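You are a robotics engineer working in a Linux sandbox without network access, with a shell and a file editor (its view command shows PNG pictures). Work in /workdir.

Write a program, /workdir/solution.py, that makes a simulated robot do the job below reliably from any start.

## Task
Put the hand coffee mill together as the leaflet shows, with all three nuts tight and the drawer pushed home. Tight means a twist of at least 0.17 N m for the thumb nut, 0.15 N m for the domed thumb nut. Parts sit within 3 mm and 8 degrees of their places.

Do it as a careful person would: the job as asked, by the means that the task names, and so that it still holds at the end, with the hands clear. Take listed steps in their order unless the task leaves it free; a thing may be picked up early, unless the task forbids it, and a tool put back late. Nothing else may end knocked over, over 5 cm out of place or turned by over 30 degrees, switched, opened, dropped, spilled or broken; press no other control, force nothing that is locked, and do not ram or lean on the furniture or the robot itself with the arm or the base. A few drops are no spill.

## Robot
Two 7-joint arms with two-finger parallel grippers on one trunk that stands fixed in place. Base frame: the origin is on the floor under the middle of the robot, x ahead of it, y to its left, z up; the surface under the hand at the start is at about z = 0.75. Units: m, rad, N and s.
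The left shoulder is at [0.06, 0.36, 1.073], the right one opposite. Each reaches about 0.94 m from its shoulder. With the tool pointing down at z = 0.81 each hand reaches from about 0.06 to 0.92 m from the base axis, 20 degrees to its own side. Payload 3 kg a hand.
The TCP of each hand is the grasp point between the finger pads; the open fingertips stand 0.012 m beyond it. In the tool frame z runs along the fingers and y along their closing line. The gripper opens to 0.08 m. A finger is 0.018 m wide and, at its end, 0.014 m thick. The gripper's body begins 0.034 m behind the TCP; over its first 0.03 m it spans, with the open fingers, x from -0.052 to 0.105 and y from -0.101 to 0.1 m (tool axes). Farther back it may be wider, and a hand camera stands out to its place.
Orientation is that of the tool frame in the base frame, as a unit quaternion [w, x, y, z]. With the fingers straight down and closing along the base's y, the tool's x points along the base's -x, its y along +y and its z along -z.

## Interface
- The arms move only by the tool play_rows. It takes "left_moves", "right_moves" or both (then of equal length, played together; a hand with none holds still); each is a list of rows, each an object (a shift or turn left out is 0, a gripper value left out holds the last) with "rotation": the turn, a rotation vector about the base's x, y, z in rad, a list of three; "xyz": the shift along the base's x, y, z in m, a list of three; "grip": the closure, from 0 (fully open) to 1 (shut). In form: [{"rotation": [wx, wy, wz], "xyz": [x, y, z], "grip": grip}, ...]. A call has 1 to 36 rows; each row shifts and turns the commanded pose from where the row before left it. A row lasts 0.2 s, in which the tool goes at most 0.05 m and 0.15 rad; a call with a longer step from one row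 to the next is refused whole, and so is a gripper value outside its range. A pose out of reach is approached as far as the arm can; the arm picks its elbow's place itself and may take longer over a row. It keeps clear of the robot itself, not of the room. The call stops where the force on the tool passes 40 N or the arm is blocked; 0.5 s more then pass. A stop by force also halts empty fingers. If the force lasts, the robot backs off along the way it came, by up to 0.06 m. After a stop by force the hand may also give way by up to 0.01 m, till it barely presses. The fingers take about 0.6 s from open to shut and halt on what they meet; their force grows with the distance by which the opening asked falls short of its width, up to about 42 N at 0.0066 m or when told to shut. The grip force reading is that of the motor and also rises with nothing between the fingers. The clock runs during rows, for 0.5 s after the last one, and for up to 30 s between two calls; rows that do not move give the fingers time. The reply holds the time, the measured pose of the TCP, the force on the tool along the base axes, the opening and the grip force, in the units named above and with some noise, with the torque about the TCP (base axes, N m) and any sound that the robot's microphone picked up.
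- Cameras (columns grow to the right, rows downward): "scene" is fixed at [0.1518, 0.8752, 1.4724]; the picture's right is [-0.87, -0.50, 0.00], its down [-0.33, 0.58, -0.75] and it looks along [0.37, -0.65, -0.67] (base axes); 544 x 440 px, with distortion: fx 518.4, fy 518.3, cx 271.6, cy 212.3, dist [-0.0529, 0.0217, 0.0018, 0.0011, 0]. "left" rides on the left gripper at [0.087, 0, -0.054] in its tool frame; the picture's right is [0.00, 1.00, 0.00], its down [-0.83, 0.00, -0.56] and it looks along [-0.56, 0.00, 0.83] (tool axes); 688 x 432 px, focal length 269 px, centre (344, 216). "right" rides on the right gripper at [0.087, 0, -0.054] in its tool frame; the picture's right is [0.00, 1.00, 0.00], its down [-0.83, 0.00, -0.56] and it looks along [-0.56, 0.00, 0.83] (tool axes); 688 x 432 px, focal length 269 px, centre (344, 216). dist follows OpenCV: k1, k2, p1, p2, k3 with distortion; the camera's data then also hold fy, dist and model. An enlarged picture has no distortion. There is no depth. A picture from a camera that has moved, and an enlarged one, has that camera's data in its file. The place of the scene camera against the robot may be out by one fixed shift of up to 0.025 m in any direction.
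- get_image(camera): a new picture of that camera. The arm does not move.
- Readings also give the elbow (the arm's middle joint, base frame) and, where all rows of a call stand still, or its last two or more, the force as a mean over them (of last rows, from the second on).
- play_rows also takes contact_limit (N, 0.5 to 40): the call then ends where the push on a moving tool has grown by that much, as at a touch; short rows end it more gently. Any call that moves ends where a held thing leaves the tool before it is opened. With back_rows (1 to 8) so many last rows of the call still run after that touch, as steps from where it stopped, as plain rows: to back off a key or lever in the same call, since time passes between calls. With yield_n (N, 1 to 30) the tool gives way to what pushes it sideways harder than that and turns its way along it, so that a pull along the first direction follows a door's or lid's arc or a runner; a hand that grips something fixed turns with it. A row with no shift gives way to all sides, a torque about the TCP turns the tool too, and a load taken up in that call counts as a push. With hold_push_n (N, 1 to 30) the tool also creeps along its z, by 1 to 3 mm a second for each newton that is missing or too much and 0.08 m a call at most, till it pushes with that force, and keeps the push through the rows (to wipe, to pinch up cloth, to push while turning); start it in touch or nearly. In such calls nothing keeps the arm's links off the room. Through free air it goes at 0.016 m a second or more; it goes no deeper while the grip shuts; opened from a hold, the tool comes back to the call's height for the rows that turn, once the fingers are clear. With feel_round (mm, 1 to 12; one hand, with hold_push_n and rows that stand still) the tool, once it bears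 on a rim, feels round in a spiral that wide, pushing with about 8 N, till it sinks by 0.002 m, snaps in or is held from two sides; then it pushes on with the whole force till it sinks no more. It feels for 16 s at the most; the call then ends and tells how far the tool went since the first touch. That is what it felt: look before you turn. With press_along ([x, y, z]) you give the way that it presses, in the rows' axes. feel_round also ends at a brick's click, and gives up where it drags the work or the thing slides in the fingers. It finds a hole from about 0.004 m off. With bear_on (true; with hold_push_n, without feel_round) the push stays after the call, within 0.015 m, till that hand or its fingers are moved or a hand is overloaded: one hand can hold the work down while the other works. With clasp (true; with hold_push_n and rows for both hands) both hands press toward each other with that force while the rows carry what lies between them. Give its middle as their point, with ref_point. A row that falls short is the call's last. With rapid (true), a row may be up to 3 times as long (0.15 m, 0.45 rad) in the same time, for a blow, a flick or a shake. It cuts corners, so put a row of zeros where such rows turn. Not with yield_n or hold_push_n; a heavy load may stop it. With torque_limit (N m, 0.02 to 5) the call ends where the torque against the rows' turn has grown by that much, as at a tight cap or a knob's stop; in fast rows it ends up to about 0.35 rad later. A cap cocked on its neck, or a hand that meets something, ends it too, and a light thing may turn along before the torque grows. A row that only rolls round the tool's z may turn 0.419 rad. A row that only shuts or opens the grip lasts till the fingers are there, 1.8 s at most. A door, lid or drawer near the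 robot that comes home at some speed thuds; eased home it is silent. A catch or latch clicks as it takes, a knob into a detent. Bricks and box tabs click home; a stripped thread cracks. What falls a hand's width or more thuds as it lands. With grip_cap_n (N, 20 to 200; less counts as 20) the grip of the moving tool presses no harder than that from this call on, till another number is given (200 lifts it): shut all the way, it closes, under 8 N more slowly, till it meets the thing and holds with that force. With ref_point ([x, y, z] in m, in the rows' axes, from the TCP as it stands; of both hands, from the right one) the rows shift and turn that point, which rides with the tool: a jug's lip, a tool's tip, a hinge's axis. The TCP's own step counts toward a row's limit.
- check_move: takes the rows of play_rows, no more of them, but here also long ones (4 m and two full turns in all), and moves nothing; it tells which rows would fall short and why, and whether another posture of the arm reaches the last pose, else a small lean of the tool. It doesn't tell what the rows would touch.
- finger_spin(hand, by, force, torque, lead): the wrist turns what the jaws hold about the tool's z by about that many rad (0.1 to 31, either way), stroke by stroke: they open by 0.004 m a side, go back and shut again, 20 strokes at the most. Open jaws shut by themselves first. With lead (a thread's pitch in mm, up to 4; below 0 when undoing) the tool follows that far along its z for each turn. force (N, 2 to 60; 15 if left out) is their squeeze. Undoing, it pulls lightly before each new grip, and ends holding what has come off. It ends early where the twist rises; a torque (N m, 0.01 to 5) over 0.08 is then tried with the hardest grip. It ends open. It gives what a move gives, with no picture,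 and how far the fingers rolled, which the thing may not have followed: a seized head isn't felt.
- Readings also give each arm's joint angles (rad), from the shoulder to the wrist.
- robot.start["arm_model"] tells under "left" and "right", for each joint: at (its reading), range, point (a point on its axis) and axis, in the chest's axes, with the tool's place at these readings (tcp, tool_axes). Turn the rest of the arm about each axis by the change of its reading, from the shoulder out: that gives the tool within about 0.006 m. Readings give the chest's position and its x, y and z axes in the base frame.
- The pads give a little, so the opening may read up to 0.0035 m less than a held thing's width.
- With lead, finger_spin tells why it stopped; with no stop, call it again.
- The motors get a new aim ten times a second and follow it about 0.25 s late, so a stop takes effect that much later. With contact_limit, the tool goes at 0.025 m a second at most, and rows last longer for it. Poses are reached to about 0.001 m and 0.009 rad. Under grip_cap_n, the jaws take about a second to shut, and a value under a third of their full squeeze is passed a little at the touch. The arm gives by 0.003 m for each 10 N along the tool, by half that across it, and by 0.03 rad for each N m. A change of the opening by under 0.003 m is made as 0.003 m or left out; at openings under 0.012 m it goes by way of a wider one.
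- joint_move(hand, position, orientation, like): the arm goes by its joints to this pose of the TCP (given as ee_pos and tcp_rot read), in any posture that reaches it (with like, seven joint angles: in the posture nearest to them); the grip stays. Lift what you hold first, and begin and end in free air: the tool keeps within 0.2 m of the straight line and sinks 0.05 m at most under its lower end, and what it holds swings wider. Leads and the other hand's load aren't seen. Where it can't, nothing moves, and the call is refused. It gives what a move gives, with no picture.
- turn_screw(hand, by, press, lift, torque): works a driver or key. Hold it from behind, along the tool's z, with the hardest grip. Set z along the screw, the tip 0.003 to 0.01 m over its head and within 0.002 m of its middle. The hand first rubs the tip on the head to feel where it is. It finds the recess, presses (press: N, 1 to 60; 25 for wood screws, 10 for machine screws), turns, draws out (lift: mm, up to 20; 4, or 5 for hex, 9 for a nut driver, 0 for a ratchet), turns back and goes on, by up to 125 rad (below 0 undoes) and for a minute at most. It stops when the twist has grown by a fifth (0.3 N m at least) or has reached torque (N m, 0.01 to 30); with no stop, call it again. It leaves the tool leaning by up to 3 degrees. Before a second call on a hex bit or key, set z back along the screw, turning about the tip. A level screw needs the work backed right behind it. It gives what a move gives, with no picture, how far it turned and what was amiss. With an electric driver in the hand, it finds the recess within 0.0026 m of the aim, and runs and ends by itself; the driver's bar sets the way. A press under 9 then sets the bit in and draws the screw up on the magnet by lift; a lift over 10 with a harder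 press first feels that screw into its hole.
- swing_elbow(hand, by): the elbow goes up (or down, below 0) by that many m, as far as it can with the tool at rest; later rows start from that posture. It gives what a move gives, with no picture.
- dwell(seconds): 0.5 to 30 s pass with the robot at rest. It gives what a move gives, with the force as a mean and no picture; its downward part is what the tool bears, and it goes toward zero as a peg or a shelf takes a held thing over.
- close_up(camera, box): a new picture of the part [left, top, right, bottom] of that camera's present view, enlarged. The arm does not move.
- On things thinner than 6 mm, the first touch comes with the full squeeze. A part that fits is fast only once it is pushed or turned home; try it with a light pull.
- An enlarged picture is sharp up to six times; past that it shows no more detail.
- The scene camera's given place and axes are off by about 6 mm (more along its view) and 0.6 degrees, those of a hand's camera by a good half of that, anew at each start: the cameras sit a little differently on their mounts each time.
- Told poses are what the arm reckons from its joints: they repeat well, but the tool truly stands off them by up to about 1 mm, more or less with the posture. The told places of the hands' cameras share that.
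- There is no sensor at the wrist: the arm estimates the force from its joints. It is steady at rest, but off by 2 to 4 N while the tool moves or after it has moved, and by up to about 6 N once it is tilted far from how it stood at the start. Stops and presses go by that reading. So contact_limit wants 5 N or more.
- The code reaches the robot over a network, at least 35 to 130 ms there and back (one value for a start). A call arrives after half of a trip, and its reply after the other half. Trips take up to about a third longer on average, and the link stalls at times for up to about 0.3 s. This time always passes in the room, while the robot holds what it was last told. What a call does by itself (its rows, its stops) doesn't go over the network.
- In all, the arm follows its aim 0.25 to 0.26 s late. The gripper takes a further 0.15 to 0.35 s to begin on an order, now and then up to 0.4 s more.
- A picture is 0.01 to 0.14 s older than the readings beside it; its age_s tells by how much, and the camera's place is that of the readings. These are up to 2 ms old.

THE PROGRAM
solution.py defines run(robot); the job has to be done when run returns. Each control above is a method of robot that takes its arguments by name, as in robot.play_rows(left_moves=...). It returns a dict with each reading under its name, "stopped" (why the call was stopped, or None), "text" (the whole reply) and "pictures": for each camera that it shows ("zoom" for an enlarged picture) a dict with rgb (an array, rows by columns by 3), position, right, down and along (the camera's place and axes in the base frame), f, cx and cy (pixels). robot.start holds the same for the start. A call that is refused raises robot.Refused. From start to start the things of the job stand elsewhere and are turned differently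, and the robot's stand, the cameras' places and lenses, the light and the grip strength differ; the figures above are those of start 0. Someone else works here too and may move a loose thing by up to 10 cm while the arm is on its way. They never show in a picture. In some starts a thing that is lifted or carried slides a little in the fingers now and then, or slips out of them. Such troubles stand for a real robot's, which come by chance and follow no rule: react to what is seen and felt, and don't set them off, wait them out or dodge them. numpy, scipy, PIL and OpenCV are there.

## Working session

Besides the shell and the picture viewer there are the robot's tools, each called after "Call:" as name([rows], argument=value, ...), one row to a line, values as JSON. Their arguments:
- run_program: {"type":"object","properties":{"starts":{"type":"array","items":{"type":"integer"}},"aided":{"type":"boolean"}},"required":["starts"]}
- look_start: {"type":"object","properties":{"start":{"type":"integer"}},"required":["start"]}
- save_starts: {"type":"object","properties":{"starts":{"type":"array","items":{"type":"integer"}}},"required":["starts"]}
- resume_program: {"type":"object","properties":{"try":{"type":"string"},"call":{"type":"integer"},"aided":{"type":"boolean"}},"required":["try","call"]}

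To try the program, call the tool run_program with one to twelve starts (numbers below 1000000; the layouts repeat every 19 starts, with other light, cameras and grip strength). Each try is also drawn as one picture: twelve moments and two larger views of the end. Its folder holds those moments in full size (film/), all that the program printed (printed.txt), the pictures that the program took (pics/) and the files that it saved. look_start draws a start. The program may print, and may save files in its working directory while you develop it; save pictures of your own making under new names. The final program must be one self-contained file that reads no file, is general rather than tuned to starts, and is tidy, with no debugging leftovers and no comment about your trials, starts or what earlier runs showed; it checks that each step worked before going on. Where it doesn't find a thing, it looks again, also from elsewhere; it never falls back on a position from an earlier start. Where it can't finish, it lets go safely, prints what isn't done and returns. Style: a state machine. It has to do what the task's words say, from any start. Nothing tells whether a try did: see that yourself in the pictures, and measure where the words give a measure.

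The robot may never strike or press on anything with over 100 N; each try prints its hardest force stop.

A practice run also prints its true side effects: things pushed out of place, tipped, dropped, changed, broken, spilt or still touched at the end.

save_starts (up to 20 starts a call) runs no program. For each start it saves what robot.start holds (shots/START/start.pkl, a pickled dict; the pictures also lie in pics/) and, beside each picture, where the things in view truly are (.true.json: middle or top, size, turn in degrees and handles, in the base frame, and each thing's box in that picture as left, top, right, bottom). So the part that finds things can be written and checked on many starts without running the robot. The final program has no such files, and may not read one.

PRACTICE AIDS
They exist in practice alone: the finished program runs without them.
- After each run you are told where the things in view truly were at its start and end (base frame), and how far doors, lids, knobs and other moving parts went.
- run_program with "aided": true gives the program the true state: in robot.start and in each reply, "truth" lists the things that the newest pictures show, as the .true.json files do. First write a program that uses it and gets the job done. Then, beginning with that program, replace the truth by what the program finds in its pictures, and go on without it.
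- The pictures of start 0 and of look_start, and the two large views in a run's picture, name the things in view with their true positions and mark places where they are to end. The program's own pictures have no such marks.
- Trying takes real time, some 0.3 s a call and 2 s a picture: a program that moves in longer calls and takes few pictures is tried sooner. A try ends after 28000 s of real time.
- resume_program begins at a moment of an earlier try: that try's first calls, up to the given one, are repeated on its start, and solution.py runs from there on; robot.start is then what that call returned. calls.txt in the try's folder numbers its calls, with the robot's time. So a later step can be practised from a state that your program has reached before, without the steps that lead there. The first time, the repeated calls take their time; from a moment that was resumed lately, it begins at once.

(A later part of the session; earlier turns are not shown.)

```bash
cd /workdir; cat dev/h_job.py
```

```text
# --------------------------------------------------------------------------- the job

TIGHT = 0.3                 # the twist, in N m, that each nut is brought to
SETBACKS_A_STEP, MOVES_A_STEP = 10, 16
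# Where a part that will not go in is tried next, sideways from where it seems to belong, in mm.
NUDGES = [(0, 0), (0, 0), (0.7, 0), (-0.7, 0), (0, 0.7), (0, -0.7)]


class State(Enum):
    SURVEY = auto()         # find the parts and the obstacles
    PLAN = auto()           # choose what to do next
    FIND = auto()           # look for a part whose place is not known
    GRASP = auto()
    CARRY = auto()
    SEAT = auto()           # put the held part into its place on the mill
    CHECK = auto()          # see that it sits there
    SET_DOWN = auto()       # put the held part on the table
    TIGHTEN = auto()
    PUSH = auto()           # push the drawer home
    RECOVER = auto()        # get free after a setback
    LEAVE = auto()          # take the hands clear and tell what is not done
    END = auto()


class Job:
    """The state machine. Each state is a method that returns the next one, or raises a setback."""

    def __init__(self, robot):
        self.crew = Crew(robot)
        self.bench = self.crew.bench
        self.step = self.bench.case         # the first part of the leaflet that is not done
        self.move = None
        self.ways_out = {}                  # for a hand in a tight place, the pose that frees it
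        self.setbacks, self.moves = Counter(), Counter()
        self.surveyed = False

    def run(self):
        state = State.SURVEY
        while state is not State.END:
            try:
                state = getattr(self, state.name.lower())()
            except Setback as setback:
                print(f"{self.step.name}: {setback}")
                self.setbacks[self.step] += 1
                if isinstance(setback, Dropped):
                    self.lose_hold()
                state = State.RECOVER if self.setbacks[self.step] < SETBACKS_A_STEP + 4 else State.LEAVE

    def lose_hold(self):
        hold, self.crew.hold = self.crew.hold, None
        if hold:
            hold.part.frame, hold.part.known = hold.arm.tool @ inverse(hold.grip), False

    def come_out(self):
        while self.ways_out:
            arm, tool = self.ways_out.popitem()
            arm.go(tool)

    # ---- choosing and finding

    def survey(self):
        self.crew.survey()
        self.surveyed = True
        return State.PLAN

    def missing(self):
        """A part that has to be found before going on."""
        return next((part for part in self.bench.parts
                     if not part.known and (part is self.step or part.frame is not None)), None)

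    def plan(self):
        bench = self.bench
        if all(part.done for part in bench.parts):
            return State.LEAVE
        part = self.step = next(part for part in bench.parts if not part.done)
        if self.setbacks[part] >= SETBACKS_A_STEP or self.moves[part] >= MOVES_A_STEP:
            return State.LEAVE
        if not self.surveyed:
            return State.SURVEY
        if self.missing():
            return State.FIND
        if part.mounted:
            return State.PUSH if part is bench.drawer else State.TIGHTEN
        self.moves[part] += 1
        if part is bench.case:
            self.move = None if self.moves[part] > 5 or bench.workable(part.frame) else bench.relocation()
            part.done = self.move is None
            return State.PLAN if part.done else State.GRASP
        self.move = next(filter(None, bench.moves(part)), None)
        if self.move is None:
            part.known, part.spoilt = False, ()
            raise Setback("no hand can get at it")
        return State.GRASP

    def find(self):
        crew, part = self.crew, self.missing()
        if part is self.bench.case:
            crew.find_case([view for view, in crew.tour([0 * X])])
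        elif not (part.frame is not None and crew.search_near(part)):
            step = 0.05 * level(2.4 * self.setbacks[self.step])
            if not crew.search(part, [view for view, in crew.tour([step])], TABLE_TOP):
                part.frame = None
                raise Setback(f"the {part.name} is nowhere to be seen")
        return State.PLAN

    # ---- taking and placing

    def grasp(self):
        crew, hold = self.crew, self.move.hold
        arm, part, before = hold.arm, hold.part, hold.part.frame
        crew.call_in(arm)
        part.spoilt += (part.frame @ hold.grip,)
        crew.travel(arm, shifted(part.frame @ hold.grip, Z * HOVER), min(hold.width + TO_TAKE, SPAN))
        lying = lowest(part.shape, part.frame) < TABLE + 3 * MM and tilt_of(part.frame) < 0.1
        part.known = crew.sight(arm, part, LYING if lying else ANYHOW)
        if not part.known or apart(part.frame, before) > 5 * MM:
            part.spoilt = part.spoilt[:-1]
            return State.PLAN
        tool = part.frame @ hold.grip
        self.ways_out[arm] = shifted(tool, Z * HOVER)
        arm.go(shifted(tool, Z * 18 * MM))
        if arm.feel(tool) > 2 * MM:
            raise Setback(f"the fingers met something on the way down to the {part.name}")
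        arm.settle(tool)
        arm.grip(0)
        if not hold.width - 4 * MM < arm.opening < hold.width + 2 * MM:
            arm.grip(min(hold.width + TO_TAKE, SPAN))
            part.known = False
            raise Setback(f"the fingers did not close on the {part.name} as they should")
        crew.hold, part.spoilt = hold._replace(grip=inverse(part.frame) @ arm.tool), ()
        self.ways_out.clear()
        arm.shift(Z * (8 * MM if part is self.bench.case else RISE))
        crew.gauge()
        return State.CARRY

    def carry(self):
        hold, goal = self.crew.hold, self.move.goal
        if not self.move.fitting:
            self.crew.travel(hold.arm, shifted(goal @ hold.grip, Z * 14 * MM))
            return State.SET_DOWN
        if apart(hold.grip, self.move.hold.grip) > 2 * MM or not np.allclose(hold.grip, self.move.hold.grip, atol=0.08):
            goal = self.bench.landing(hold, self.bench.cloud(hold.part), {})[1]
        if goal is None:
            raise Setback(f"the {hold.part.name} has turned in the fingers")
        self.crew.travel(hold.arm, shifted(goal @ hold.grip, self.bench.way(hold.part) * hold.part.gates[0] * MM))
        return State.SEAT

    def aim(self, gate):
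        """The tool pose that puts the held part at its entry, from fresh measures of both."""
        crew, bench = self.crew, self.bench
        arm, part = crew.hold.arm, crew.hold.part
        crew.gauge()
        crew.sight_case(arm)
        over_spindle = part.entry[2, 3] + gate * MM * part.way[2] > 0.13
        if over_spindle:
            crew.sight_square(arm)
        entry = min(bench.entries(part), key=lambda entry: np.linalg.norm(turn_between(part.frame, entry)))
        if part.reversible and part.frame[2, 2] < 0 or np.linalg.norm(turn_between(part.frame, entry)) > 0.85:
            raise Setback(f"the {part.name} has turned in the fingers")
        if over_spindle:
            entry[:2, 3] = bench.spindle.frame[:2, 3]
        return entry @ crew.hold.grip

    def seat(self):
        crew = self.crew
        arm, part = crew.hold.arm, crew.hold.part
        way = self.bench.way(part)
        self.ways_out[arm] = arm.tool
        for gate, end in zip(part.gates, (*part.gates[1:], -1.0 * part.way[2])):
            for nudge in NUDGES:
                tool = self.aim(gate)
                if apart(arm.tool, shifted(tool, way * gate * MM)) > 3 * MM:
                    arm.go(shifted(tool, way * gate * MM))
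                    tool = self.aim(gate)
                sideways = np.array([nudge[0] * tool[:3, 1], nudge[1] * np.cross(way, tool[:3, 1])]).sum(0)
                tool = shifted(tool, sideways * MM)
                arm.settle(shifted(tool, way * gate * MM))
                if arm.feel(shifted(tool, way * end * MM)) < (2 - min(end, 0)) * MM:
                    break
                arm.go(shifted(tool, way * gate * MM))
            else:
                raise Setback(f"the {part.name} will not go in")
        part.frame, part.mounted = arm.tool @ inverse(crew.hold.grip), True
        width, crew.hold = crew.hold.width, None
        self.ways_out.clear()
        arm.grip(width + TO_LET_GO)
        arm.shift(Z * RISE)
        arm.shift(way * max(part.gates[0] * MM - RISE, RISE))
        return State.CHECK

    def place_of(self, arm, part, leeway):
        """A mounted part's pose in the case's axes, from fresh measures of both; None if it is not to be seen."""
        self.crew.sight_case(arm)
        return inverse(self.bench.case.frame) @ part.frame if self.crew.sight(arm, part, leeway) else None

    def check(self):
        arm, part = self.move.hold.arm, self.step
        place = self.place_of(arm, part, (0.001, 0.001, 0.002, 0.03, 0.03, 0.04))
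        if place is None or apart(place, part.entry) > 3 * MM or tilt_of(place) > 0.12:
            part.mounted, part.known = False, place is not None
            raise Setback(f"the {part.name} does not sit in its place")
        part.done = not part.rest_of_way
        return State.PLAN

    def set_down(self):
        crew = self.crew
        arm, part = crew.hold.arm, crew.hold.part
        seen = crew.sight(arm, part, ANYHOW)
        grip = inverse(part.frame) @ arm.tool
        if seen and np.linalg.norm(turn_between(part.frame, self.move.goal)) < 0.25:
            arm.settle(shifted(self.move.goal @ grip, Z * 10 * MM))
        arm.feel(shifted(arm.tool, Z * (TABLE - 1 * MM - lowest(part.shape, arm.tool @ inverse(grip)))))
        part.frame, width, crew.hold = arm.tool @ inverse(grip), crew.hold.width, None
        arm.grip(min(width + TO_LET_GO, SPAN))
        arm.shift(Z * HOVER)
        part.known = tilt_of(part.frame) < 0.3
        if part.known:
            part.frame = upright(part.frame)
            part.known = crew.sight(arm, part, LYING)
        return State.PLAN

    # ---- screwing and pushing

    def over_nut(self, nut, heading):
        """The tool pose that grips a nut on its thread, and how far the nut has yet to go down."""
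        crew, bench = self.crew, self.bench
        crew.sight_case(bench.left)
        axis = carry(bench.case.frame, nut.entry[:3, 3])
        nut.frame = pose((*axis[:2], nut.frame[2, 3]))
        if not crew.sight(bench.left, nut, ON_AXIS):
            nut.mounted = nut.known = False
            raise Setback(f"the {nut.name} is not on its thread")
        return bench.screw_tool(nut, nut.frame[:3, 3], heading), nut.frame[2, 3] - axis[2] + nut.rest_of_way * MM

    def run_down(self, nut, heading, sweep):
        """Screws a nut down in quick strokes, and tightens it in careful ones."""
        arm, width = self.bench.left, nut.pinches[0].width * MM
        tool, gap = self.over_nut(nut, heading)
        arm.go(shifted(tool, Z * 14 * MM))
        if arm.feel(tool) > 2 * MM:
            raise Setback(f"the fingers met something on the way down to the {nut.name}")
        stroke, advance = arm.stroke_rows(sweep, width, SCREW_OPENING), PITCH * sweep / (2 * math.pi)
        for _ in range(12):
            count = min(36 // len(stroke), int((gap - 1.3 * MM) / advance))
            if count < 1:
                break
            arm.settle(tool)
            arm.play(stroke * count)
            tool, gap = self.over_nut(nut, heading)
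        stops = 0
        for number in range(45):
            arm.settle(tool)
            stops = stops + 1 if arm.twist(sweep, TIGHT) else 0
            arm.go(tool)
            if stops == 2 or number % 5 == 4:
                tool, gap = self.over_nut(nut, heading)
            if stops == 2 and gap < 2 * MM:
                return
            if stops == 2 or gap > (nut.rest_of_way - 2) * MM:
                break
        raise Setback(f"the {nut.name} does not go home")

    def turn_crank(self, heading, sweep):
        """Turns the crank, by its tight nut, to the side where the leaflet shows it."""
        bench, arm = self.bench, self.bench.left
        for _ in range(12):
            ahead = wrap(yaw_of(bench.crank.frame) - yaw_of(bench.case.frame) - 3.06) + 3.06
            if ahead < 0.06:
                return
            angle = min(ahead, sweep)
            arm.settle(self.over_nut(bench.dome, heading)[0])
            arm.play(arm.stroke_rows(angle, bench.dome.pinches[0].width * MM, SCREW_OPENING))
            bench.crank.frame = bench.crank.frame @ pose(yaw=-angle)
            if angle == ahead:
                self.crew.sight(arm, bench.crank, (0.0005, 0.0005, 0.001, 0.01, 0.01, 0.15), (10 * MM,))

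    def tighten(self):
        crew, bench, nut = self.crew, self.bench, self.step
        left, right = bench.arms
        if nut is bench.dome:
            brake = bench.brake(bench.cloud(nut, bench.crank), yaw_of(bench.crank.frame))
            if brake is None:
                raise Setback("there is no room to stop the crank")
            stop, side, heading, sweep = brake
            crew.park(left)
            crew.travel(right, stop @ pose(-Z * STAND_OFF), 0)
            self.ways_out[right] = right.tool
            right.go(stop)
        else:
            heading, sweep = bench.window(nut, bench.cloud(nut))
            if sweep < 0.3:
                raise Setback("there is no room to turn it")
            crew.call_in(left)
        crew.travel(left, shifted(bench.screw_tool(nut, nut.frame[:3, 3], heading), Z * HOVER), SCREW_OPENING)
        self.ways_out[left] = left.tool
        self.run_down(nut, heading, sweep)
        nut.done = True
        if nut is bench.dome:
            bench.crank.frame = pose(bench.crank.frame[:3, 3], yaw=side + 0.3)
            right.go(self.ways_out.pop(right))
            crew.sight(left, bench.crank, (0.0005, 0.0005, 0.001, 0.01, 0.01, 0.15), (14 * MM,))
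            self.turn_crank(heading, sweep)
        self.come_out()
        return State.PLAN

    def push(self):
        crew, bench, drawer = self.crew, self.bench, self.bench.drawer
        home = drawer.entry[1, 3] + drawer.rest_of_way * MM
        pusher = bench.pusher(bench.cloud(drawer))
        if pusher is None:
            raise Setback("there is no room to push it")
        arm, way = pusher[0], bench.way(drawer)
        crew.call_in(arm)
        grip = inverse(bench.case.frame) @ pusher[1]
        crew.travel(arm, shifted(bench.case.frame @ grip, way * (drawer.rest_of_way + 12) * MM), 0)
        self.ways_out[arm] = arm.tool
        for beyond in (1, 3, 6, None):
            place = self.place_of(arm, drawer, (0.003, 0.003, 0.002, 0.02, 0.02, 0.02))
            if place is not None and place[1, 3] > home - 1 * MM:
                drawer.done = True
                self.come_out()
                return State.PLAN
            if beyond:
                tool = bench.case.frame @ grip
                arm.feel(shifted(tool, -way * beyond * MM), 20)
                arm.go(shifted(tool, way * 25 * MM))
                drawer.frame = bench.case.frame @ shifted(drawer.entry, Y * drawer.rest_of_way * MM)
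        raise Setback("the drawer does not go home")

    # ---- getting free

    def recover(self):
        crew, bench = self.crew, self.bench
        if crew.hold and crew.hold.arm.opening < 0.4 * crew.hold.width:
            self.lose_hold()
        self.come_out()
        hold = crew.hold
        if hold is None:
            return State.PLAN
        cloud = np.vstack([bench.cloud(hold.part), bench.case.cloud[:0 if hold.part is bench.case else None]])
        here = hold.part.middle(hold.arm.tool @ inverse(hold.grip))
        spots = [here[:2], *bench.free_spots(here, cloud)]
        for goal, _ in bench.set_downs(hold, spots, cloud, heading_of(hold.arm.tool)):
            self.move = Move(hold, goal, False)
            return State.CARRY
        self.move = Move(hold, hold.arm.tool @ inverse(hold.grip), False)
        return State.SET_DOWN

    def leave(self):
        hold, self.crew.hold = self.crew.hold, None
        for arm in self.bench.arms:
            with suppress(Setback):
                if hold and hold.arm is arm:
                    arm.feel(shifted(arm.tool, Z * (TABLE + 15 * MM - arm.tool[2, 3])))
                    arm.grip(min(arm.opening + TO_TAKE, SPAN))
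                self.crew.park(arm)
        undone = [part.name for part in self.bench.parts if not part.done]
        print(f"Not done: {', '.join(undone)}." if undone else "The mill is put together.")
        return State.END


def run(robot):
    Job(robot).run()
```

```bash
cd /workdir; cat dev/d_arm.py
```

```text
# --------------------------------------------------------------------------- the arms

DOWN = np.diag([-1.0, 1.0, -1.0])
CAMERA = pose((0.0866, 0, -0.0539), turn(-Y * 0.5975) @ turn(Z * math.pi / 2))
SPAN = 0.08                 # the widest opening
TOUCH = 8                   # the push, in N, at which a guarded move stops

# The hand as boxes (lowest corner, highest corner) in the tool's axes, and the wrist behind it as a rod.
BODY = np.array([[(-22, -101, -60), (22, 101, -34)], [(-32, -104, -125), (32, 104, -60)],
                 [(-52, -25, -90), (-22, 25, -45)]]) * MM
CAMERA_BOXES = np.array([[(70, -16, -72), (106, 16, -35)], [(22, -8, -100), (70, 8, -62)]]) * MM
HULL = np.vstack([BODY, CAMERA_BOXES])
HULL_CORNERS = np.vstack([list(product(*box.T)) for box in HULL])
FINGER = np.array([[(-9.3, 0, -6.6), (9.3, 14.5, 12)], [(-10.5, 7, -16), (10.5, 21, -6.6)],
                   [(-10.8, 12, -34), (10.8, 28, -16)]]) * MM
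WRIST = (-0.15 * Z, -0.23 * Z, 0.052)


class Dropped(Setback):
    """What the hand held has left it."""


def stance(position, heading, lean=0.0):
    """A tool pose with a level closing line. With heading 0 the camera is on the robot's side of the hand;
    a lean above 0 raises the camera."""
    return pose(position, turn(Z * heading) @ turn(Y * lean) @ DOWN)


def heading_of(tool):
    return math.atan2(-tool[0, 1], tool[1, 1])


def tip_drop(lean):
    """How far the lowest corner of a finger lies under the TCP."""
    return (12 * math.cos(lean) + 8 * abs(math.sin(lean))) * MM


def finger_boxes(opening):
    finger = FINGER + Y * opening / 2
    return np.vstack([finger, np.sort(finger * (1, -1, 1), axis=1)])


def boxes_shape(boxes):
    shape = Shape(3.0)
    for box in boxes:
        shape.box(*box.T / MM, edges=False)
    return shape


def gap_to_boxes(points, boxes, enough=0.03):
    """The least distance from any of the points to any of the boxes, up to enough; below 0 inside one."""
    points = points[((points > boxes[:, 0].min(0) - enough) & (points < boxes[:, 1].max(0) + enough)).all(1)]
    for low, high in boxes:
        out = np.maximum(low - points, points - high)
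        inmost = np.maximum(np.maximum(out[:, 0], out[:, 1]), out[:, 2])
        near = inmost < enough
        gaps = np.linalg.norm(np.maximum(out[near], 0), axis=1) + np.minimum(inmost[near], 0)
        enough = gaps.min(initial=enough)
    return enough


def gap_to_rod(points, a, b, radius):
    share = np.clip((points - a) @ (b - a) / ((b - a) @ (b - a)), 0, 1)
    return np.linalg.norm(points - a - np.outer(share, b - a), axis=1).min(initial=1.0) - radius


def room(tool, opening, cloud, finger_weight=3):
    """How near the hand comes to the table and to a cloud; a gap at the fingers counts for more."""
    cloud = cloud[cloud[:, 2] > min(tool[2, 3], carry(tool, HULL_CORNERS)[:, 2].min()) - 0.045]
    cloud = carry(inverse(tool), cloud[((cloud - carry(tool, -0.1 * Z)) ** 2).sum(1) < 0.22 ** 2])
    return min(finger_weight * gap_to_boxes(cloud, finger_boxes(opening)), gap_to_boxes(cloud, HULL),
               gap_to_rod(cloud, *WRIST), carry(tool, HULL_CORNERS)[:, 2].min() - TABLE)


def between(start, end, swing=None, stride=0.04):
    """Poses along a straight way, the last of them its end; swing is the change of heading."""
    if swing is None:
        swing = wrap(heading_of(end) - heading_of(start))
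    shift, rest = end[:3, 3] - start[:3, 3], turn_between(start, turn(-Z * swing) @ end[:3, :3])
    count = math.ceil(max(np.linalg.norm(shift) / stride, (abs(swing) + np.linalg.norm(rest)) / 0.135, 1))
    return [pose(start[:3, 3] + s * shift, turn(Z * s * swing) @ turn(s * rest) @ start[:3, :3])
            for s in np.arange(1, count + 1) / count]


class Arm:
    """One arm: its readings, its joints' geometry, its camera, and the calls that move it."""

    def __init__(self, robot, side):
        self.robot, self.side = robot, side
        self.reading = robot.start
        model = robot.start["arm_model"][side]
        chest = pose(robot.start["chest position"], np.array(robot.start["chest axes"]).T)
        self.rest, self.limits = np.array(model["at"]), np.array(model["range"])
        self.pivots, self.axes = carry(chest, model["point"]), unit(np.array(model["axis"]) @ chest[:3, :3].T)
        self.handed = np.sign(self.axes[0, 2])      # the two arms are mirror images
        self.tool_at_rest = self.tool
        self.mount = np.eye(4)          # the camera's true pose in the axes of its told pose
        self.calibrated = False
        self.white = self.view(robot.start["pictures"][side]).white

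    # ---- readings

    def read(self, name):
        return np.array(self.reading[f"{self.side}_{name}"])

    @property
    def tool(self):
        w, x, y, z = self.read("tcp_rot")
        return pose(self.read("ee_pos"), Rotation.from_quat([x, y, z, w]).as_matrix())

    @property
    def joints(self):
        return self.read("joint angles")

    @property
    def opening(self):
        return float(self.read("opening"))

    # ---- geometry

    def links(self, joints):
        """The tool's pose, and each joint's place and axis, at these angles."""
        rotation, shift, pivots, axes = np.eye(3), np.zeros(3), [], []
        for pivot, axis, angle in zip(self.pivots, self.axes, joints - self.rest):
            pivots.append(rotation @ pivot + shift)
            axes.append(rotation @ axis)
            rotation = rotation @ turn(axis * angle)
            shift = pivots[-1] - rotation @ pivot
        return pose(shift, rotation) @ self.tool_at_rest, np.array(pivots), np.array(axes)

    def bearing(self, position):
        x, y, _ = position - self.pivots[0]
        return math.atan2(y, x)

    def slack(self, joints):
        """How far the joints are from their limits, and the elbow from being straight."""
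        return min((joints - self.limits[:, 0]).min(), (self.limits[:, 1] - joints).min(), joints[3] - 0.5)

    def droop(self, joints):
        """By what angle the elbow has swung from its highest place round the line from shoulder to wrist."""
        shoulder, elbow, wrist = self.links(joints)[1][[0, 3, 4]]
        return math.acos(np.clip(unit(np.cross(wrist - shoulder, Z)) @ unit(np.cross(wrist - shoulder, elbow - shoulder)), -1, 1))

    def _approach(self, target, joints, upright=0.0):
        """The joint angles one least step nearer to a tool pose, and how far off the tool was before it."""
        tool, pivots, axes = self.links(joints)
        error = np.r_[target[:3, 3] - tool[:3, 3], 0.3 * turn_between(tool, target)]
        jacobian = np.vstack([np.cross(axes, tool[:3, 3] - pivots).T, 0.3 * axes.T])
        wish = -upright * joints * (np.arange(7) == 2)
        step = wish + jacobian.T @ np.linalg.solve(jacobian @ jacobian.T + 1e-5 * np.eye(6), error - jacobian @ wish)
        return joints + step / max(1, np.abs(step).max() / 0.5), np.linalg.norm(error)

    def solve(self, target):
        """Joint angles for a tool pose, elbow up and well inside the limits; None if there are none."""
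        wrist = carry(target, -0.207 * Z)
        if np.linalg.norm(wrist - self.pivots[0]) > 0.81:
            return None
        bearing, middle = self.bearing(wrist), self.limits[6].mean()
        joints = np.array([self.handed * bearing, 0.2, 0, 2.0, 0, 1.0, self.handed * (bearing - heading_of(target))])
        for count in range(16):
            joints, error = self._approach(target, joints, 0.5)
            if count > 2 and error < 0.5 * MM:
                joints[6] = middle + wrap(joints[6] - middle)
                return joints if self.slack(joints) > 0.2 and abs(joints[4]) < 1.7 else None
        return None

    def track(self, poses):
        """The joint angles that the arm will take along these poses; None if it cannot follow them freely."""
        joints = self.joints
        track = [joints]
        least = min(0.06, self.slack(joints) - 0.02)
        for target in poses:
            for _ in range(7):
                joints, error = self._approach(target, joints)
                if error < 2 * MM:
                    break
            if error > 2 * MM or self.slack(joints) < least:
                return None
            track.append(joints)
        return track

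    def forearm(self, joints):
        """The forearm as rods (one end, other end, radius); it meets the wrist from one side."""
        _, pivots, axes = self.links(joints)
        wrist, back, side = pivots[4], -self.handed * axes[4], self.handed * axes[5]
        return [(wrist, wrist + 0.08 * side, 0.052), (wrist + 0.085 * side, wrist + 0.06 * side + 0.2 * back, 0.042),
                (wrist + 0.23 * back, pivots[3], 0.066)]

    def forearm_room(self, joints, cloud):
        cloud = cloud[cloud[:, 2] > TABLE + 0.04][::3]
        return min(min(gap_to_rod(cloud, a, b, radius), min(a[2], b[2]) - radius - TABLE - 0.04)
                   for a, b, radius in self.forearm(joints))

    def cloud(self, tool, joints, opening):
        """Points over the hand, the wrist and the forearm."""
        ball = unit(np.array([way for way in product((-2, -1, 0, 1, 2), repeat=3) if max(np.abs(way)) == 2]))
        rods = [(carry(tool, WRIST[0]), carry(tool, WRIST[1]), WRIST[2]), *self.forearm(joints)]
        balls = [centre + radius * ball for a, b, radius in rods for centre in np.linspace(a, b, 5)]
        return np.vstack([carry(tool, boxes_shape([*finger_boxes(opening), *HULL]).cloud), *balls])

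    # ---- calls

    def call(self, name, **arguments):
        try:
            reply = getattr(self.robot, name)(**arguments)
        except self.robot.Refused as refusal:
            raise Setback(f"{name} was refused: {refusal}")
        if f"{self.side}_ee_pos" in reply:
            self.reading = reply
        if "left the tool" in (reply.get("stopped") or ""):
            raise Dropped("the part slipped out of the fingers")
        return reply

    def play(self, rows, guard=None):
        """Plays rows. With a guard (N) a touch ends them quietly; otherwise any stop is a setback."""
        options = {"contact_limit": guard} if guard else {}
        for first in range(0, len(rows), 36):
            stopped = self.call("play_rows", **{f"{self.side}_moves": rows[first:first + 36]}, **options)["stopped"]
            if stopped and guard:
                return
            if stopped:
                raise Setback(f"the {self.side} arm was stopped: {stopped}")

    def follow(self, poses, opening=None, guard=None):
        poses = [self.tool, *poses]
        rows = [{"xyz": (b[:3, 3] - a[:3, 3]).tolist(), "rotation": turn_between(a, b).tolist()}
                for a, b in zip(poses[:-1], poses[1:])]
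        if opening is not None:
            rows = rows or [{}]
            rows[len(rows) // 3].update(self.grip_row(opening))
        self.play(rows, guard)

    def go(self, target):
        self.follow(between(self.tool, target, stride=0.02))

    def shift(self, shift):
        self.go(shifted(self.tool, shift))

    def settle(self, target):
        """Goes to a pose nearby and takes up what the arm falls short of it."""
        for _ in range(3):
            if apart(self.tool, target) > 0.25 * MM or np.linalg.norm(turn_between(self.tool, target)) > 0.005:
                self.go(target)

    def feel(self, target, guard=TOUCH):
        """Goes slowly to a pose, or till it touches something; returns how far it fell short."""
        way = unit(target[:3, 3] - self.tool[:3, 3])
        self.follow(between(self.tool, target, stride=5 * MM), guard=guard)
        return (target[:3, 3] - self.tool[:3, 3]) @ way

    def swing_to(self, target, joints):
        x, y, z, w = Rotation.from_matrix(target[:3, :3]).as_quat().tolist()
        self.call("joint_move", hand=self.side, position=target[:3, 3].tolist(), orientation=[w, x, y, z],
                  like=joints.tolist())

    def raise_elbow(self):
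        if self.droop(self.joints) > 0.35:
            self.call("swing_elbow", hand=self.side, by=0.3)

    def stroke_rows(self, sweep, width, opening):
        """Rows that grip a knurled head, turn it clockwise, let go and turn back."""
        count = math.ceil(sweep / 0.38)
        there, back = ([{"rotation": [0, 0, way * sweep / count]}] * count for way in (-1, 1))
        return [self.grip_row(width - 3 * MM), *there, self.grip_row(opening), *back]

    def twist(self, sweep, torque):
        """One stroke on a knurled head that ends where the twist reaches a torque; whether it did."""
        reply = self.call("finger_spin", hand=self.side, by=min(sweep, 1.1), torque=torque, lead=PITCH / MM)
        if reply["stopped"] and "torque asked" not in reply["stopped"]:
            raise Setback(f"the stroke was stopped: {reply['stopped']}")
        return bool(reply["stopped"])

    @staticmethod
    def grip_row(opening):
        return {"grip": float(np.clip(1 - opening / SPAN, 0, 1))}

    def grip(self, opening):
        self.play([self.grip_row(opening)])

    def look(self, points=None):
        """A picture of the hand's camera, enlarged round the points if there are any."""
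        if points is None:
            picture = self.call("get_image", camera=self.side)["pictures"][self.side]
        else:
            lens = self.robot.start["pictures"][self.side]
            size = np.array(lens["rgb"].shape[1::-1])
            seen = carry(inverse(self.tool @ CAMERA @ self.mount), points)
            pixels = [lens["cx"], lens["cy"]] + lens["f"] * seen[:, :2] / np.maximum(seen[:, 2:], 0.01)
            pixels = np.clip(pixels, 0, size)
            half = size / 2 * np.clip((np.ptp(pixels, axis=0) / size).max(), 1 / 6, 0.99)
            middle = np.clip((pixels.min(0) + pixels.max(0)) / 2, half, size - half)
            box = [int(round(edge)) for edge in (*(middle - half), *(middle + half))]
            picture = self.call("close_up", camera=self.side, box=box)["pictures"]["zoom"]
        return self.view(picture)

    def view(self, picture):
        view = View(picture, self.mount)
        view.screens = [(boxes_shape([*finger_boxes(self.opening), BODY[0]]), self.tool)]
        return view
```

```bash
cd /workdir; cat dev/g_crew.py
```

```text
# --------------------------------------------------------------------------- getting about and looking

PARKING = {"left": stance((0.35, 0.55, 1.15), 0), "right": stance((0.35, -0.45, 1.15), 0)}
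# Where the left camera looks down on the table from: its place, and the hand's heading and lean.
STATIONS = [*(((0.5, y, 1.2), 0, 0.46) for y in (0.55, 0.27, 0)),
            *(((0.75, y, 1.2), 0.9 * y - 3.1, 0.6) for y in (0, 0.28, 0.56))]
TABLE_TOP = np.array([[0.2, -0.3], [1.0, 0.85]])

# How far a pose may be out along and about the base's axes, by what is known of it.
LYING = (0.005, 0.005, 0.001, 0.003, 0.003, 0.08)
ANYHOW = (0.003, 0.003, 0.003, 0.04, 0.04, 0.04)
ON_AXIS = (0.0004, 0.0004, 0.003, 0.01, 0.01, 0.04)
MOUNT = (0.004, 0.004, 0.004, 0.006, 0.006, 0.006)
DISTINCT = 0.24                 # see distinctness
GLIMPSED, SEEN = 0.3, 0.45      # the share of its edges by which a part counts as found from afar, and close by


class NoWay(Setback):
    """An arm cannot get to where it was to go."""


def upright(frame):
    return pose((*frame[:2, 3], TABLE), yaw=yaw_of(frame))


def distinctness(shape, views, frame):
    """How much better the views bear out a shape at a frame than just beside it; one view alone counts for less."""
    beside = [support(laid([shape], views, shifted(frame, 5 * MM * level(angle)))) for angle in (0.4, 2.5, 4.6)]
    showing = sum(view.shows(carry(frame, shape.points[::9])).mean() > 0.3 for view in views)
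    return (support(laid([shape], views, frame)) - np.mean(beside)) * min(showing / 2, 1)


def tint_factor(part, views, frame, white):
    """How well the colour at a frame suits a part, from 0 to 1, in the view where it does so best."""
    if part.tint is None:
        return 1
    tints = [tint for tint in (view.tint(part.shape, frame, white) for view in views) if tint is not None]
    return max((math.exp(-(np.linalg.norm(tint - part.tint) / 0.45) ** 4) for tint in tints), default=0)


class Crew:
    """The two arms at the bench: how they get about, and how they find and measure the parts."""

    def __init__(self, robot):
        self.bench = Bench(Arm(robot, "left"), Arm(robot, "right"))
        self.hold = None
        self.opening, self.square = opening_shape(), square_shape()

    def other(self, arm):
        return self.bench.right if arm is self.bench.left else self.bench.left

    # ---- getting about

    def travel(self, arm, goal, opening=None):
        """Takes an arm over everything to a goal; if it cannot simply follow, it changes its posture high up."""
        hold = self.hold if self.hold and self.hold.arm is arm else None
        other = self.other(arm)
        cloud = np.vstack([self.bench.cloud(hold and hold.part), other.cloud(other.tool, other.joints, other.opening)])

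        def aloft(tool):
            out = (tool[:3, 3] - arm.pivots[0]) * (1, 1, 0)
            return pose(arm.pivots[0] + unit(out) * np.clip(np.linalg.norm(out), 0.42, 0.55) + Z * 0.04, tool[:3, :3])

        width = max(arm.opening, opening or 0)
        way = self.bench.route(arm, goal, width, cloud, hold)
        joints = arm.solve(aloft(goal)) if way is None else None
        if joints is not None:
            arm.follow(self.bench.path(arm.tool, aloft(arm.tool), 0, width, cloud, hold))
            if arm.tool[2, 3] > TABLE + 0.33:
                arm.swing_to(aloft(goal), joints)
                way = self.bench.route(arm, goal, width, cloud, hold)
        if way is None:
            raise NoWay(f"the {arm.side} arm finds no way")
        arm.follow(way, opening)
        arm.raise_elbow()
        if apart(arm.tool, goal) > 8 * MM:
            raise NoWay(f"the {arm.side} arm fell short")

    def park(self, arm):
        if apart(arm.tool, PARKING[arm.side]) > 0.02:
            self.travel(arm, PARKING[arm.side])

    def call_in(self, arm):
        """Makes an arm ready for close work."""
        self.park(self.other(arm))
        if not arm.calibrated:
            self.calibrate(arm, self.circle_case(arm), [self.bench.case.frame])

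    # ---- pictures

    def screened(self, view):
        view.screens[1:] = [(part.shape, part.frame) for part in self.bench.seen()]
        return view

    def look(self, arm, part=None, margin=9 * MM):
        """A view from where the hand is, enlarged round a part if one is given."""
        if self.hold:
            self.hold.part.frame = self.hold.arm.tool @ inverse(self.hold.grip)
        return self.screened(arm.look(part and part.corners(margin)))

    def look_from(self, arm, tools, part=None):
        """A view from the first of these tool poses that the arm gets to; None if there is none."""
        for tool in islice(tools, 3):
            with suppress(NoWay):
                self.travel(arm, tool, SPAN)
                return self.look(arm, part, 15 * MM)
        return None

    def tour(self, steps):
        """For each station, the views from these steps beside it."""
        arm, groups = self.bench.left, []
        self.park(self.bench.right)
        for place, heading, lean in STATIONS:
            tool = stance((0, 0, 0), heading, lean)
            tool = shifted(tool, place - (tool @ CAMERA)[:3, 3])
            groups.append([self.look_from(arm, [shifted(tool, step)]) for step in steps])
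        return [group for group in groups if all(group)]

    # ---- the case

    def circle_case(self, arm):
        """Close views of the case from each side that the arm can reach."""
        case, views = self.bench.case, []
        bearing = arm.bearing(case.frame[:3, 3])
        asides = sorted(wrap(yaw_of(case.frame) - bearing + k * math.pi / 2 - 0.7 * arm.handed) for k in range(4))
        for aside in asides[::int(arm.handed)]:
            heading = bearing + aside + 0.7 * arm.handed
            tools = self.bench.viewpoints(arm, carry(case.frame, Z * 0.07), 0.11, heading, (-0.3, 0, 0.3))
            views.append(self.look_from(arm, tools, case))
        return [view for view in views if view]

    def calibrate(self, arm, views, guesses, reach=0.012):
        """Works out together how a camera sits on its hand and where the case stands, near one of some guesses."""
        case = self.bench.case

        def fit(guess):
            def place(numbers):
                frame, mount = nudged(guess, numbers[:6]), nudged(arm.mount, numbers[6:])
                return [(view, case.shape, inverse(view.told @ mount) @ frame) for view in views]

            numbers, met = adjust(place, np.zeros(12), (0.01, 0.01, 0.0005, 0.001, 0.001, 0.05, *MOUNT), reach)
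            return met, nudged(guess, numbers[:6]), nudged(arm.mount, numbers[6:])

        fits = [fit(upright(guess)) for guess in guesses if len(views) > 1]
        met, frame, mount = max(fits, key=lambda entry: entry[0], default=(0, None, None))
        if met < GLIMPSED:
            case.known = False
            raise Setback("the case is not to be seen")
        arm.mount, arm.calibrated = mount, True
        self.bench.note(case, frame)
        for view in views:
            view.camera = view.told @ mount

    def orient_case(self, views):
        """Of the case's four sides, finds the one with the drawer's opening."""
        case = self.bench.case
        frames = [case.frame @ pose(yaw=k * math.pi / 2) for k in range(4)]
        tops = [support(laid([case.shape], views, frame)) for frame in frames[:2]]
        fronts = frames[int(np.argmax(tops))::2]
        self.bench.note(case, max(fronts, key=lambda frame: (matches(laid([self.opening], views, frame)) - 0.3).sum()))

    def sight_case(self, arm):
        """Measures the case afresh from where the hand is."""
        case = self.bench.case
        view = self.look(arm, case)
        for reach in (3 * MM, 12 * MM):
            frame, met = locate([case.shape, self.opening], [view], upright(case.frame), LYING, reach)
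            if met > SEEN:
                self.bench.place_case(frame)
                return
        case.known = False
        raise Setback("the case is not where it was seen")

    def sight_square(self, arm):
        """Measures where the spindle's upper end stands, and how its square is turned."""
        spindle = self.bench.spindle
        guess = pose(carry(self.bench.case.frame @ spindle.entry, Z * SQUARE * MM), yaw=yaw_of(spindle.frame))
        view = self.screened(arm.look(guess[:3, 3] + 0.018 * np.vstack([np.eye(3), -np.eye(3)])))
        view.screens = [screen for screen in view.screens if screen[0] is not spindle.shape]
        fits = [locate([self.square], [view], guess @ pose(yaw=yaw), (0.002, 0.002, 0.0003, 0, 0, 0.3), 4 * MM)
                for yaw in np.radians((0, 22, 45, 67))]
        frame, met = max(fits, key=lambda fit: fit[1])
        spindle.frame = (frame if met > GLIMPSED else guess) @ pose(-Z * SQUARE * MM)

    # ---- the other parts

    def sight(self, arm, part, leeway, reaches=(4 * MM, 10 * MM)):
        """Measures a part afresh from where the hand is."""
        view = self.look(arm, part)
        for reach in reaches:
            frame, met = locate([part.shape], [view], part.frame, np.array(leeway) * reach / reaches[0], reach)
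            if met > SEEN:
                part.frame = frame
                return True
        return False

    def gauge(self):
        """Measures how the held part sits between the fingers."""
        arm, part = self.hold.arm, self.hold.part
        if not self.sight(arm, part, ANYHOW):
            raise Setback(f"the {part.name} does not sit in the fingers as it should")
        self.hold = self.hold._replace(grip=inverse(part.frame) @ arm.tool)

    def spot(self, part, views, places, most=8):
        """Where views from afar may show a part, as (score, frame), the likeliest first.

        Each place is a way of lying, the height of a surface and an area on it.
        """
        def rated(score, frame, seen_in):
            return score * tint_factor(part, seen_in, frame, self.bench.left.white), frame

        def free(frame):
            solid = carry(frame, part.shape.cloud[::7])
            taller = self.bench.fixed[self.bench.fixed[:, 2] > solid[:, 2].max() + 0.06]
            return ((taken.query(solid[solid[:, 2] > solid[:, 2].min() + 3 * MM])[0] < 3 * MM).mean() < 0.04
                    and (np.linalg.norm((taller - part.middle(frame))[:, :2], axis=1) > 8 * MM).all())

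        taken = cKDTree(np.vstack([np.zeros((1, 3)), *(one.cloud for one in self.bench.seen())]))
        found = [rated(*entry, [view]) for view in map(self.screened, views) for place in places
                 for entry in scan(view, *place)]
        frames = []
        for _, frame in sorted(found, key=lambda entry: -entry[0]):
            if free(frame) and not any(apart(frame, one) < 8 * MM and np.allclose(frame, one, atol=0.3) for one in frames):
                frames.append(frame)
            if len(frames) == most:
                break
        fits = [locate([part.shape], views, frame, LYING, 6 * MM)[0] for frame in frames]
        return sorted((rated(distinctness(part.shape, views, frame), frame, views) for frame in fits),
                      key=lambda entry: -entry[0])

    def examine(self, part, frame):
        """Looks closely, from two sides, whether a part lies at a frame, and takes note of it if so."""
        target, radius = part.middle(frame), np.ptp(part.shape.bounds, axis=0).max() / 2
        part.frame = frame
        for arm in self.bench.arms:
            headings = arm.bearing(target) + np.array([0.7, -0.9]) * -arm.handed
            stands = [list(islice(self.bench.viewpoints(arm, target, radius, one, (0, 0.3)), 2)) for one in headings]
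            if all(stands):
                self.call_in(arm)
                views = [view for view in (self.look_from(arm, tools, part) for tools in stands) if view]
                frame, met = locate([part.shape], views, frame, (0.006, 0.006, 0.002, 0.05, 0.05, 0.2), 8 * MM)
                if met * tint_factor(part, views, frame, arm.white) > SEEN:
                    self.bench.note(part, frame)
                break
        return part.known

    def confirm(self, part, spots):
        return any(self.examine(part, frame) for score, frame in spots[:3] if score > DISTINCT / 2)

    def search(self, part, views, area):
        """Looks for a part in these views, lying in any way on the table or on the case."""
        case = self.bench.case
        places = [(rest, TABLE, area) for rest in part.rests]
        if np.ptp(part.shape.bounds, axis=0).max() < 0.13:
            places += [(rest, TABLE + LID * MM, case.frame[:2, 3] + [[-0.096], [0.096]]) for rest in part.rests]
        return self.confirm(part, self.spot(part, views, places, 14))

    def search_near(self, part):
        """Looks for a part round the place where it was last."""
        arm, last = self.bench.left, np.array([*part.middle()[:2], TABLE])
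        self.call_in(arm)
        views = []
        for aside, lean in ((0.6, 0.45), (-2.4, 0.6)):
            tool = stance((0, 0, 0), arm.bearing(last) + aside, lean)
            tools = (shifted(tool, last + Z * 0.36 - back * level(arm.bearing(last)) - (tool @ CAMERA)[:3, 3])
                     for back in np.arange(0, 0.3, 0.04))
            views.append(self.look_from(arm, (one for one in tools if self.bench.ease(arm, [one], SPAN, self.bench.cloud()))))
        return self.search(part, [view for view in views if view], last[:2] + [[-0.216], [0.216]])

    def find_case(self, far):
        """Finds the case in views from the stations, then measures it, and the camera, with close ones."""
        arm, case = self.bench.left, self.bench.case
        mill = [part for part in self.bench.parts if part.mounted]
        for part in mill:
            part.known = False
        spots = self.spot(case, far, [(case.rests[0], TABLE, TABLE_TOP)], 5)
        for part in mill:
            part.known = True
        self.calibrate(arm, far, [frame for _, frame in spots[:4]])
        self.orient_case(far)
        views = far + self.circle_case(arm)
        self.calibrate(arm, views, [case.frame], 6 * MM)
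        self.orient_case(views)

    def find_bottles(self, views):
        """Their smooth sides show poorly in a relief, so they are looked for by their shape."""
        bottle, found = Part("bottle", bottle_shape(), 4, None, []), self.bench.bottles
        found.clear()
        for score, frame in self.spot(bottle, views, [(bottle.rests[0], TABLE, TABLE_TOP)], 14):
            if score > DISTINCT / 2 and all(apart(frame, other.frame) > 0.045 for other in found):
                found.append(replace(bottle, shape=bottle_shape(), frame=frame, known=True))

    def survey(self):
        """Finds the parts, the largest first, and the relief of everything else on the table."""
        bench, groups = self.bench, self.tour((0 * X, -0.07 * X, 0.07 * Y))
        firsts = [group[0] for group in groups]
        self.find_case(firsts)
        self.find_bottles(firsts)
        for view in (view for group in groups for view in group):
            view.camera = view.told @ bench.left.mount
        points = np.vstack([relief(group) for group in groups])
        bench.raise_skyline(points)
        for part in (bench.drawer, bench.hopper, bench.crank, bench.ring, bench.spindle, bench.collar, *bench.nuts,
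                     bench.dome):
            spots = self.spot(part, firsts, [(part.rests[0], TABLE, TABLE_TOP)])
            if spots and spots[0][0] > DISTINCT:
                bench.note(part, spots[0][1])
            elif not self.confirm(part, spots):
                part.frame = None
        bench.raise_skyline(points)
```

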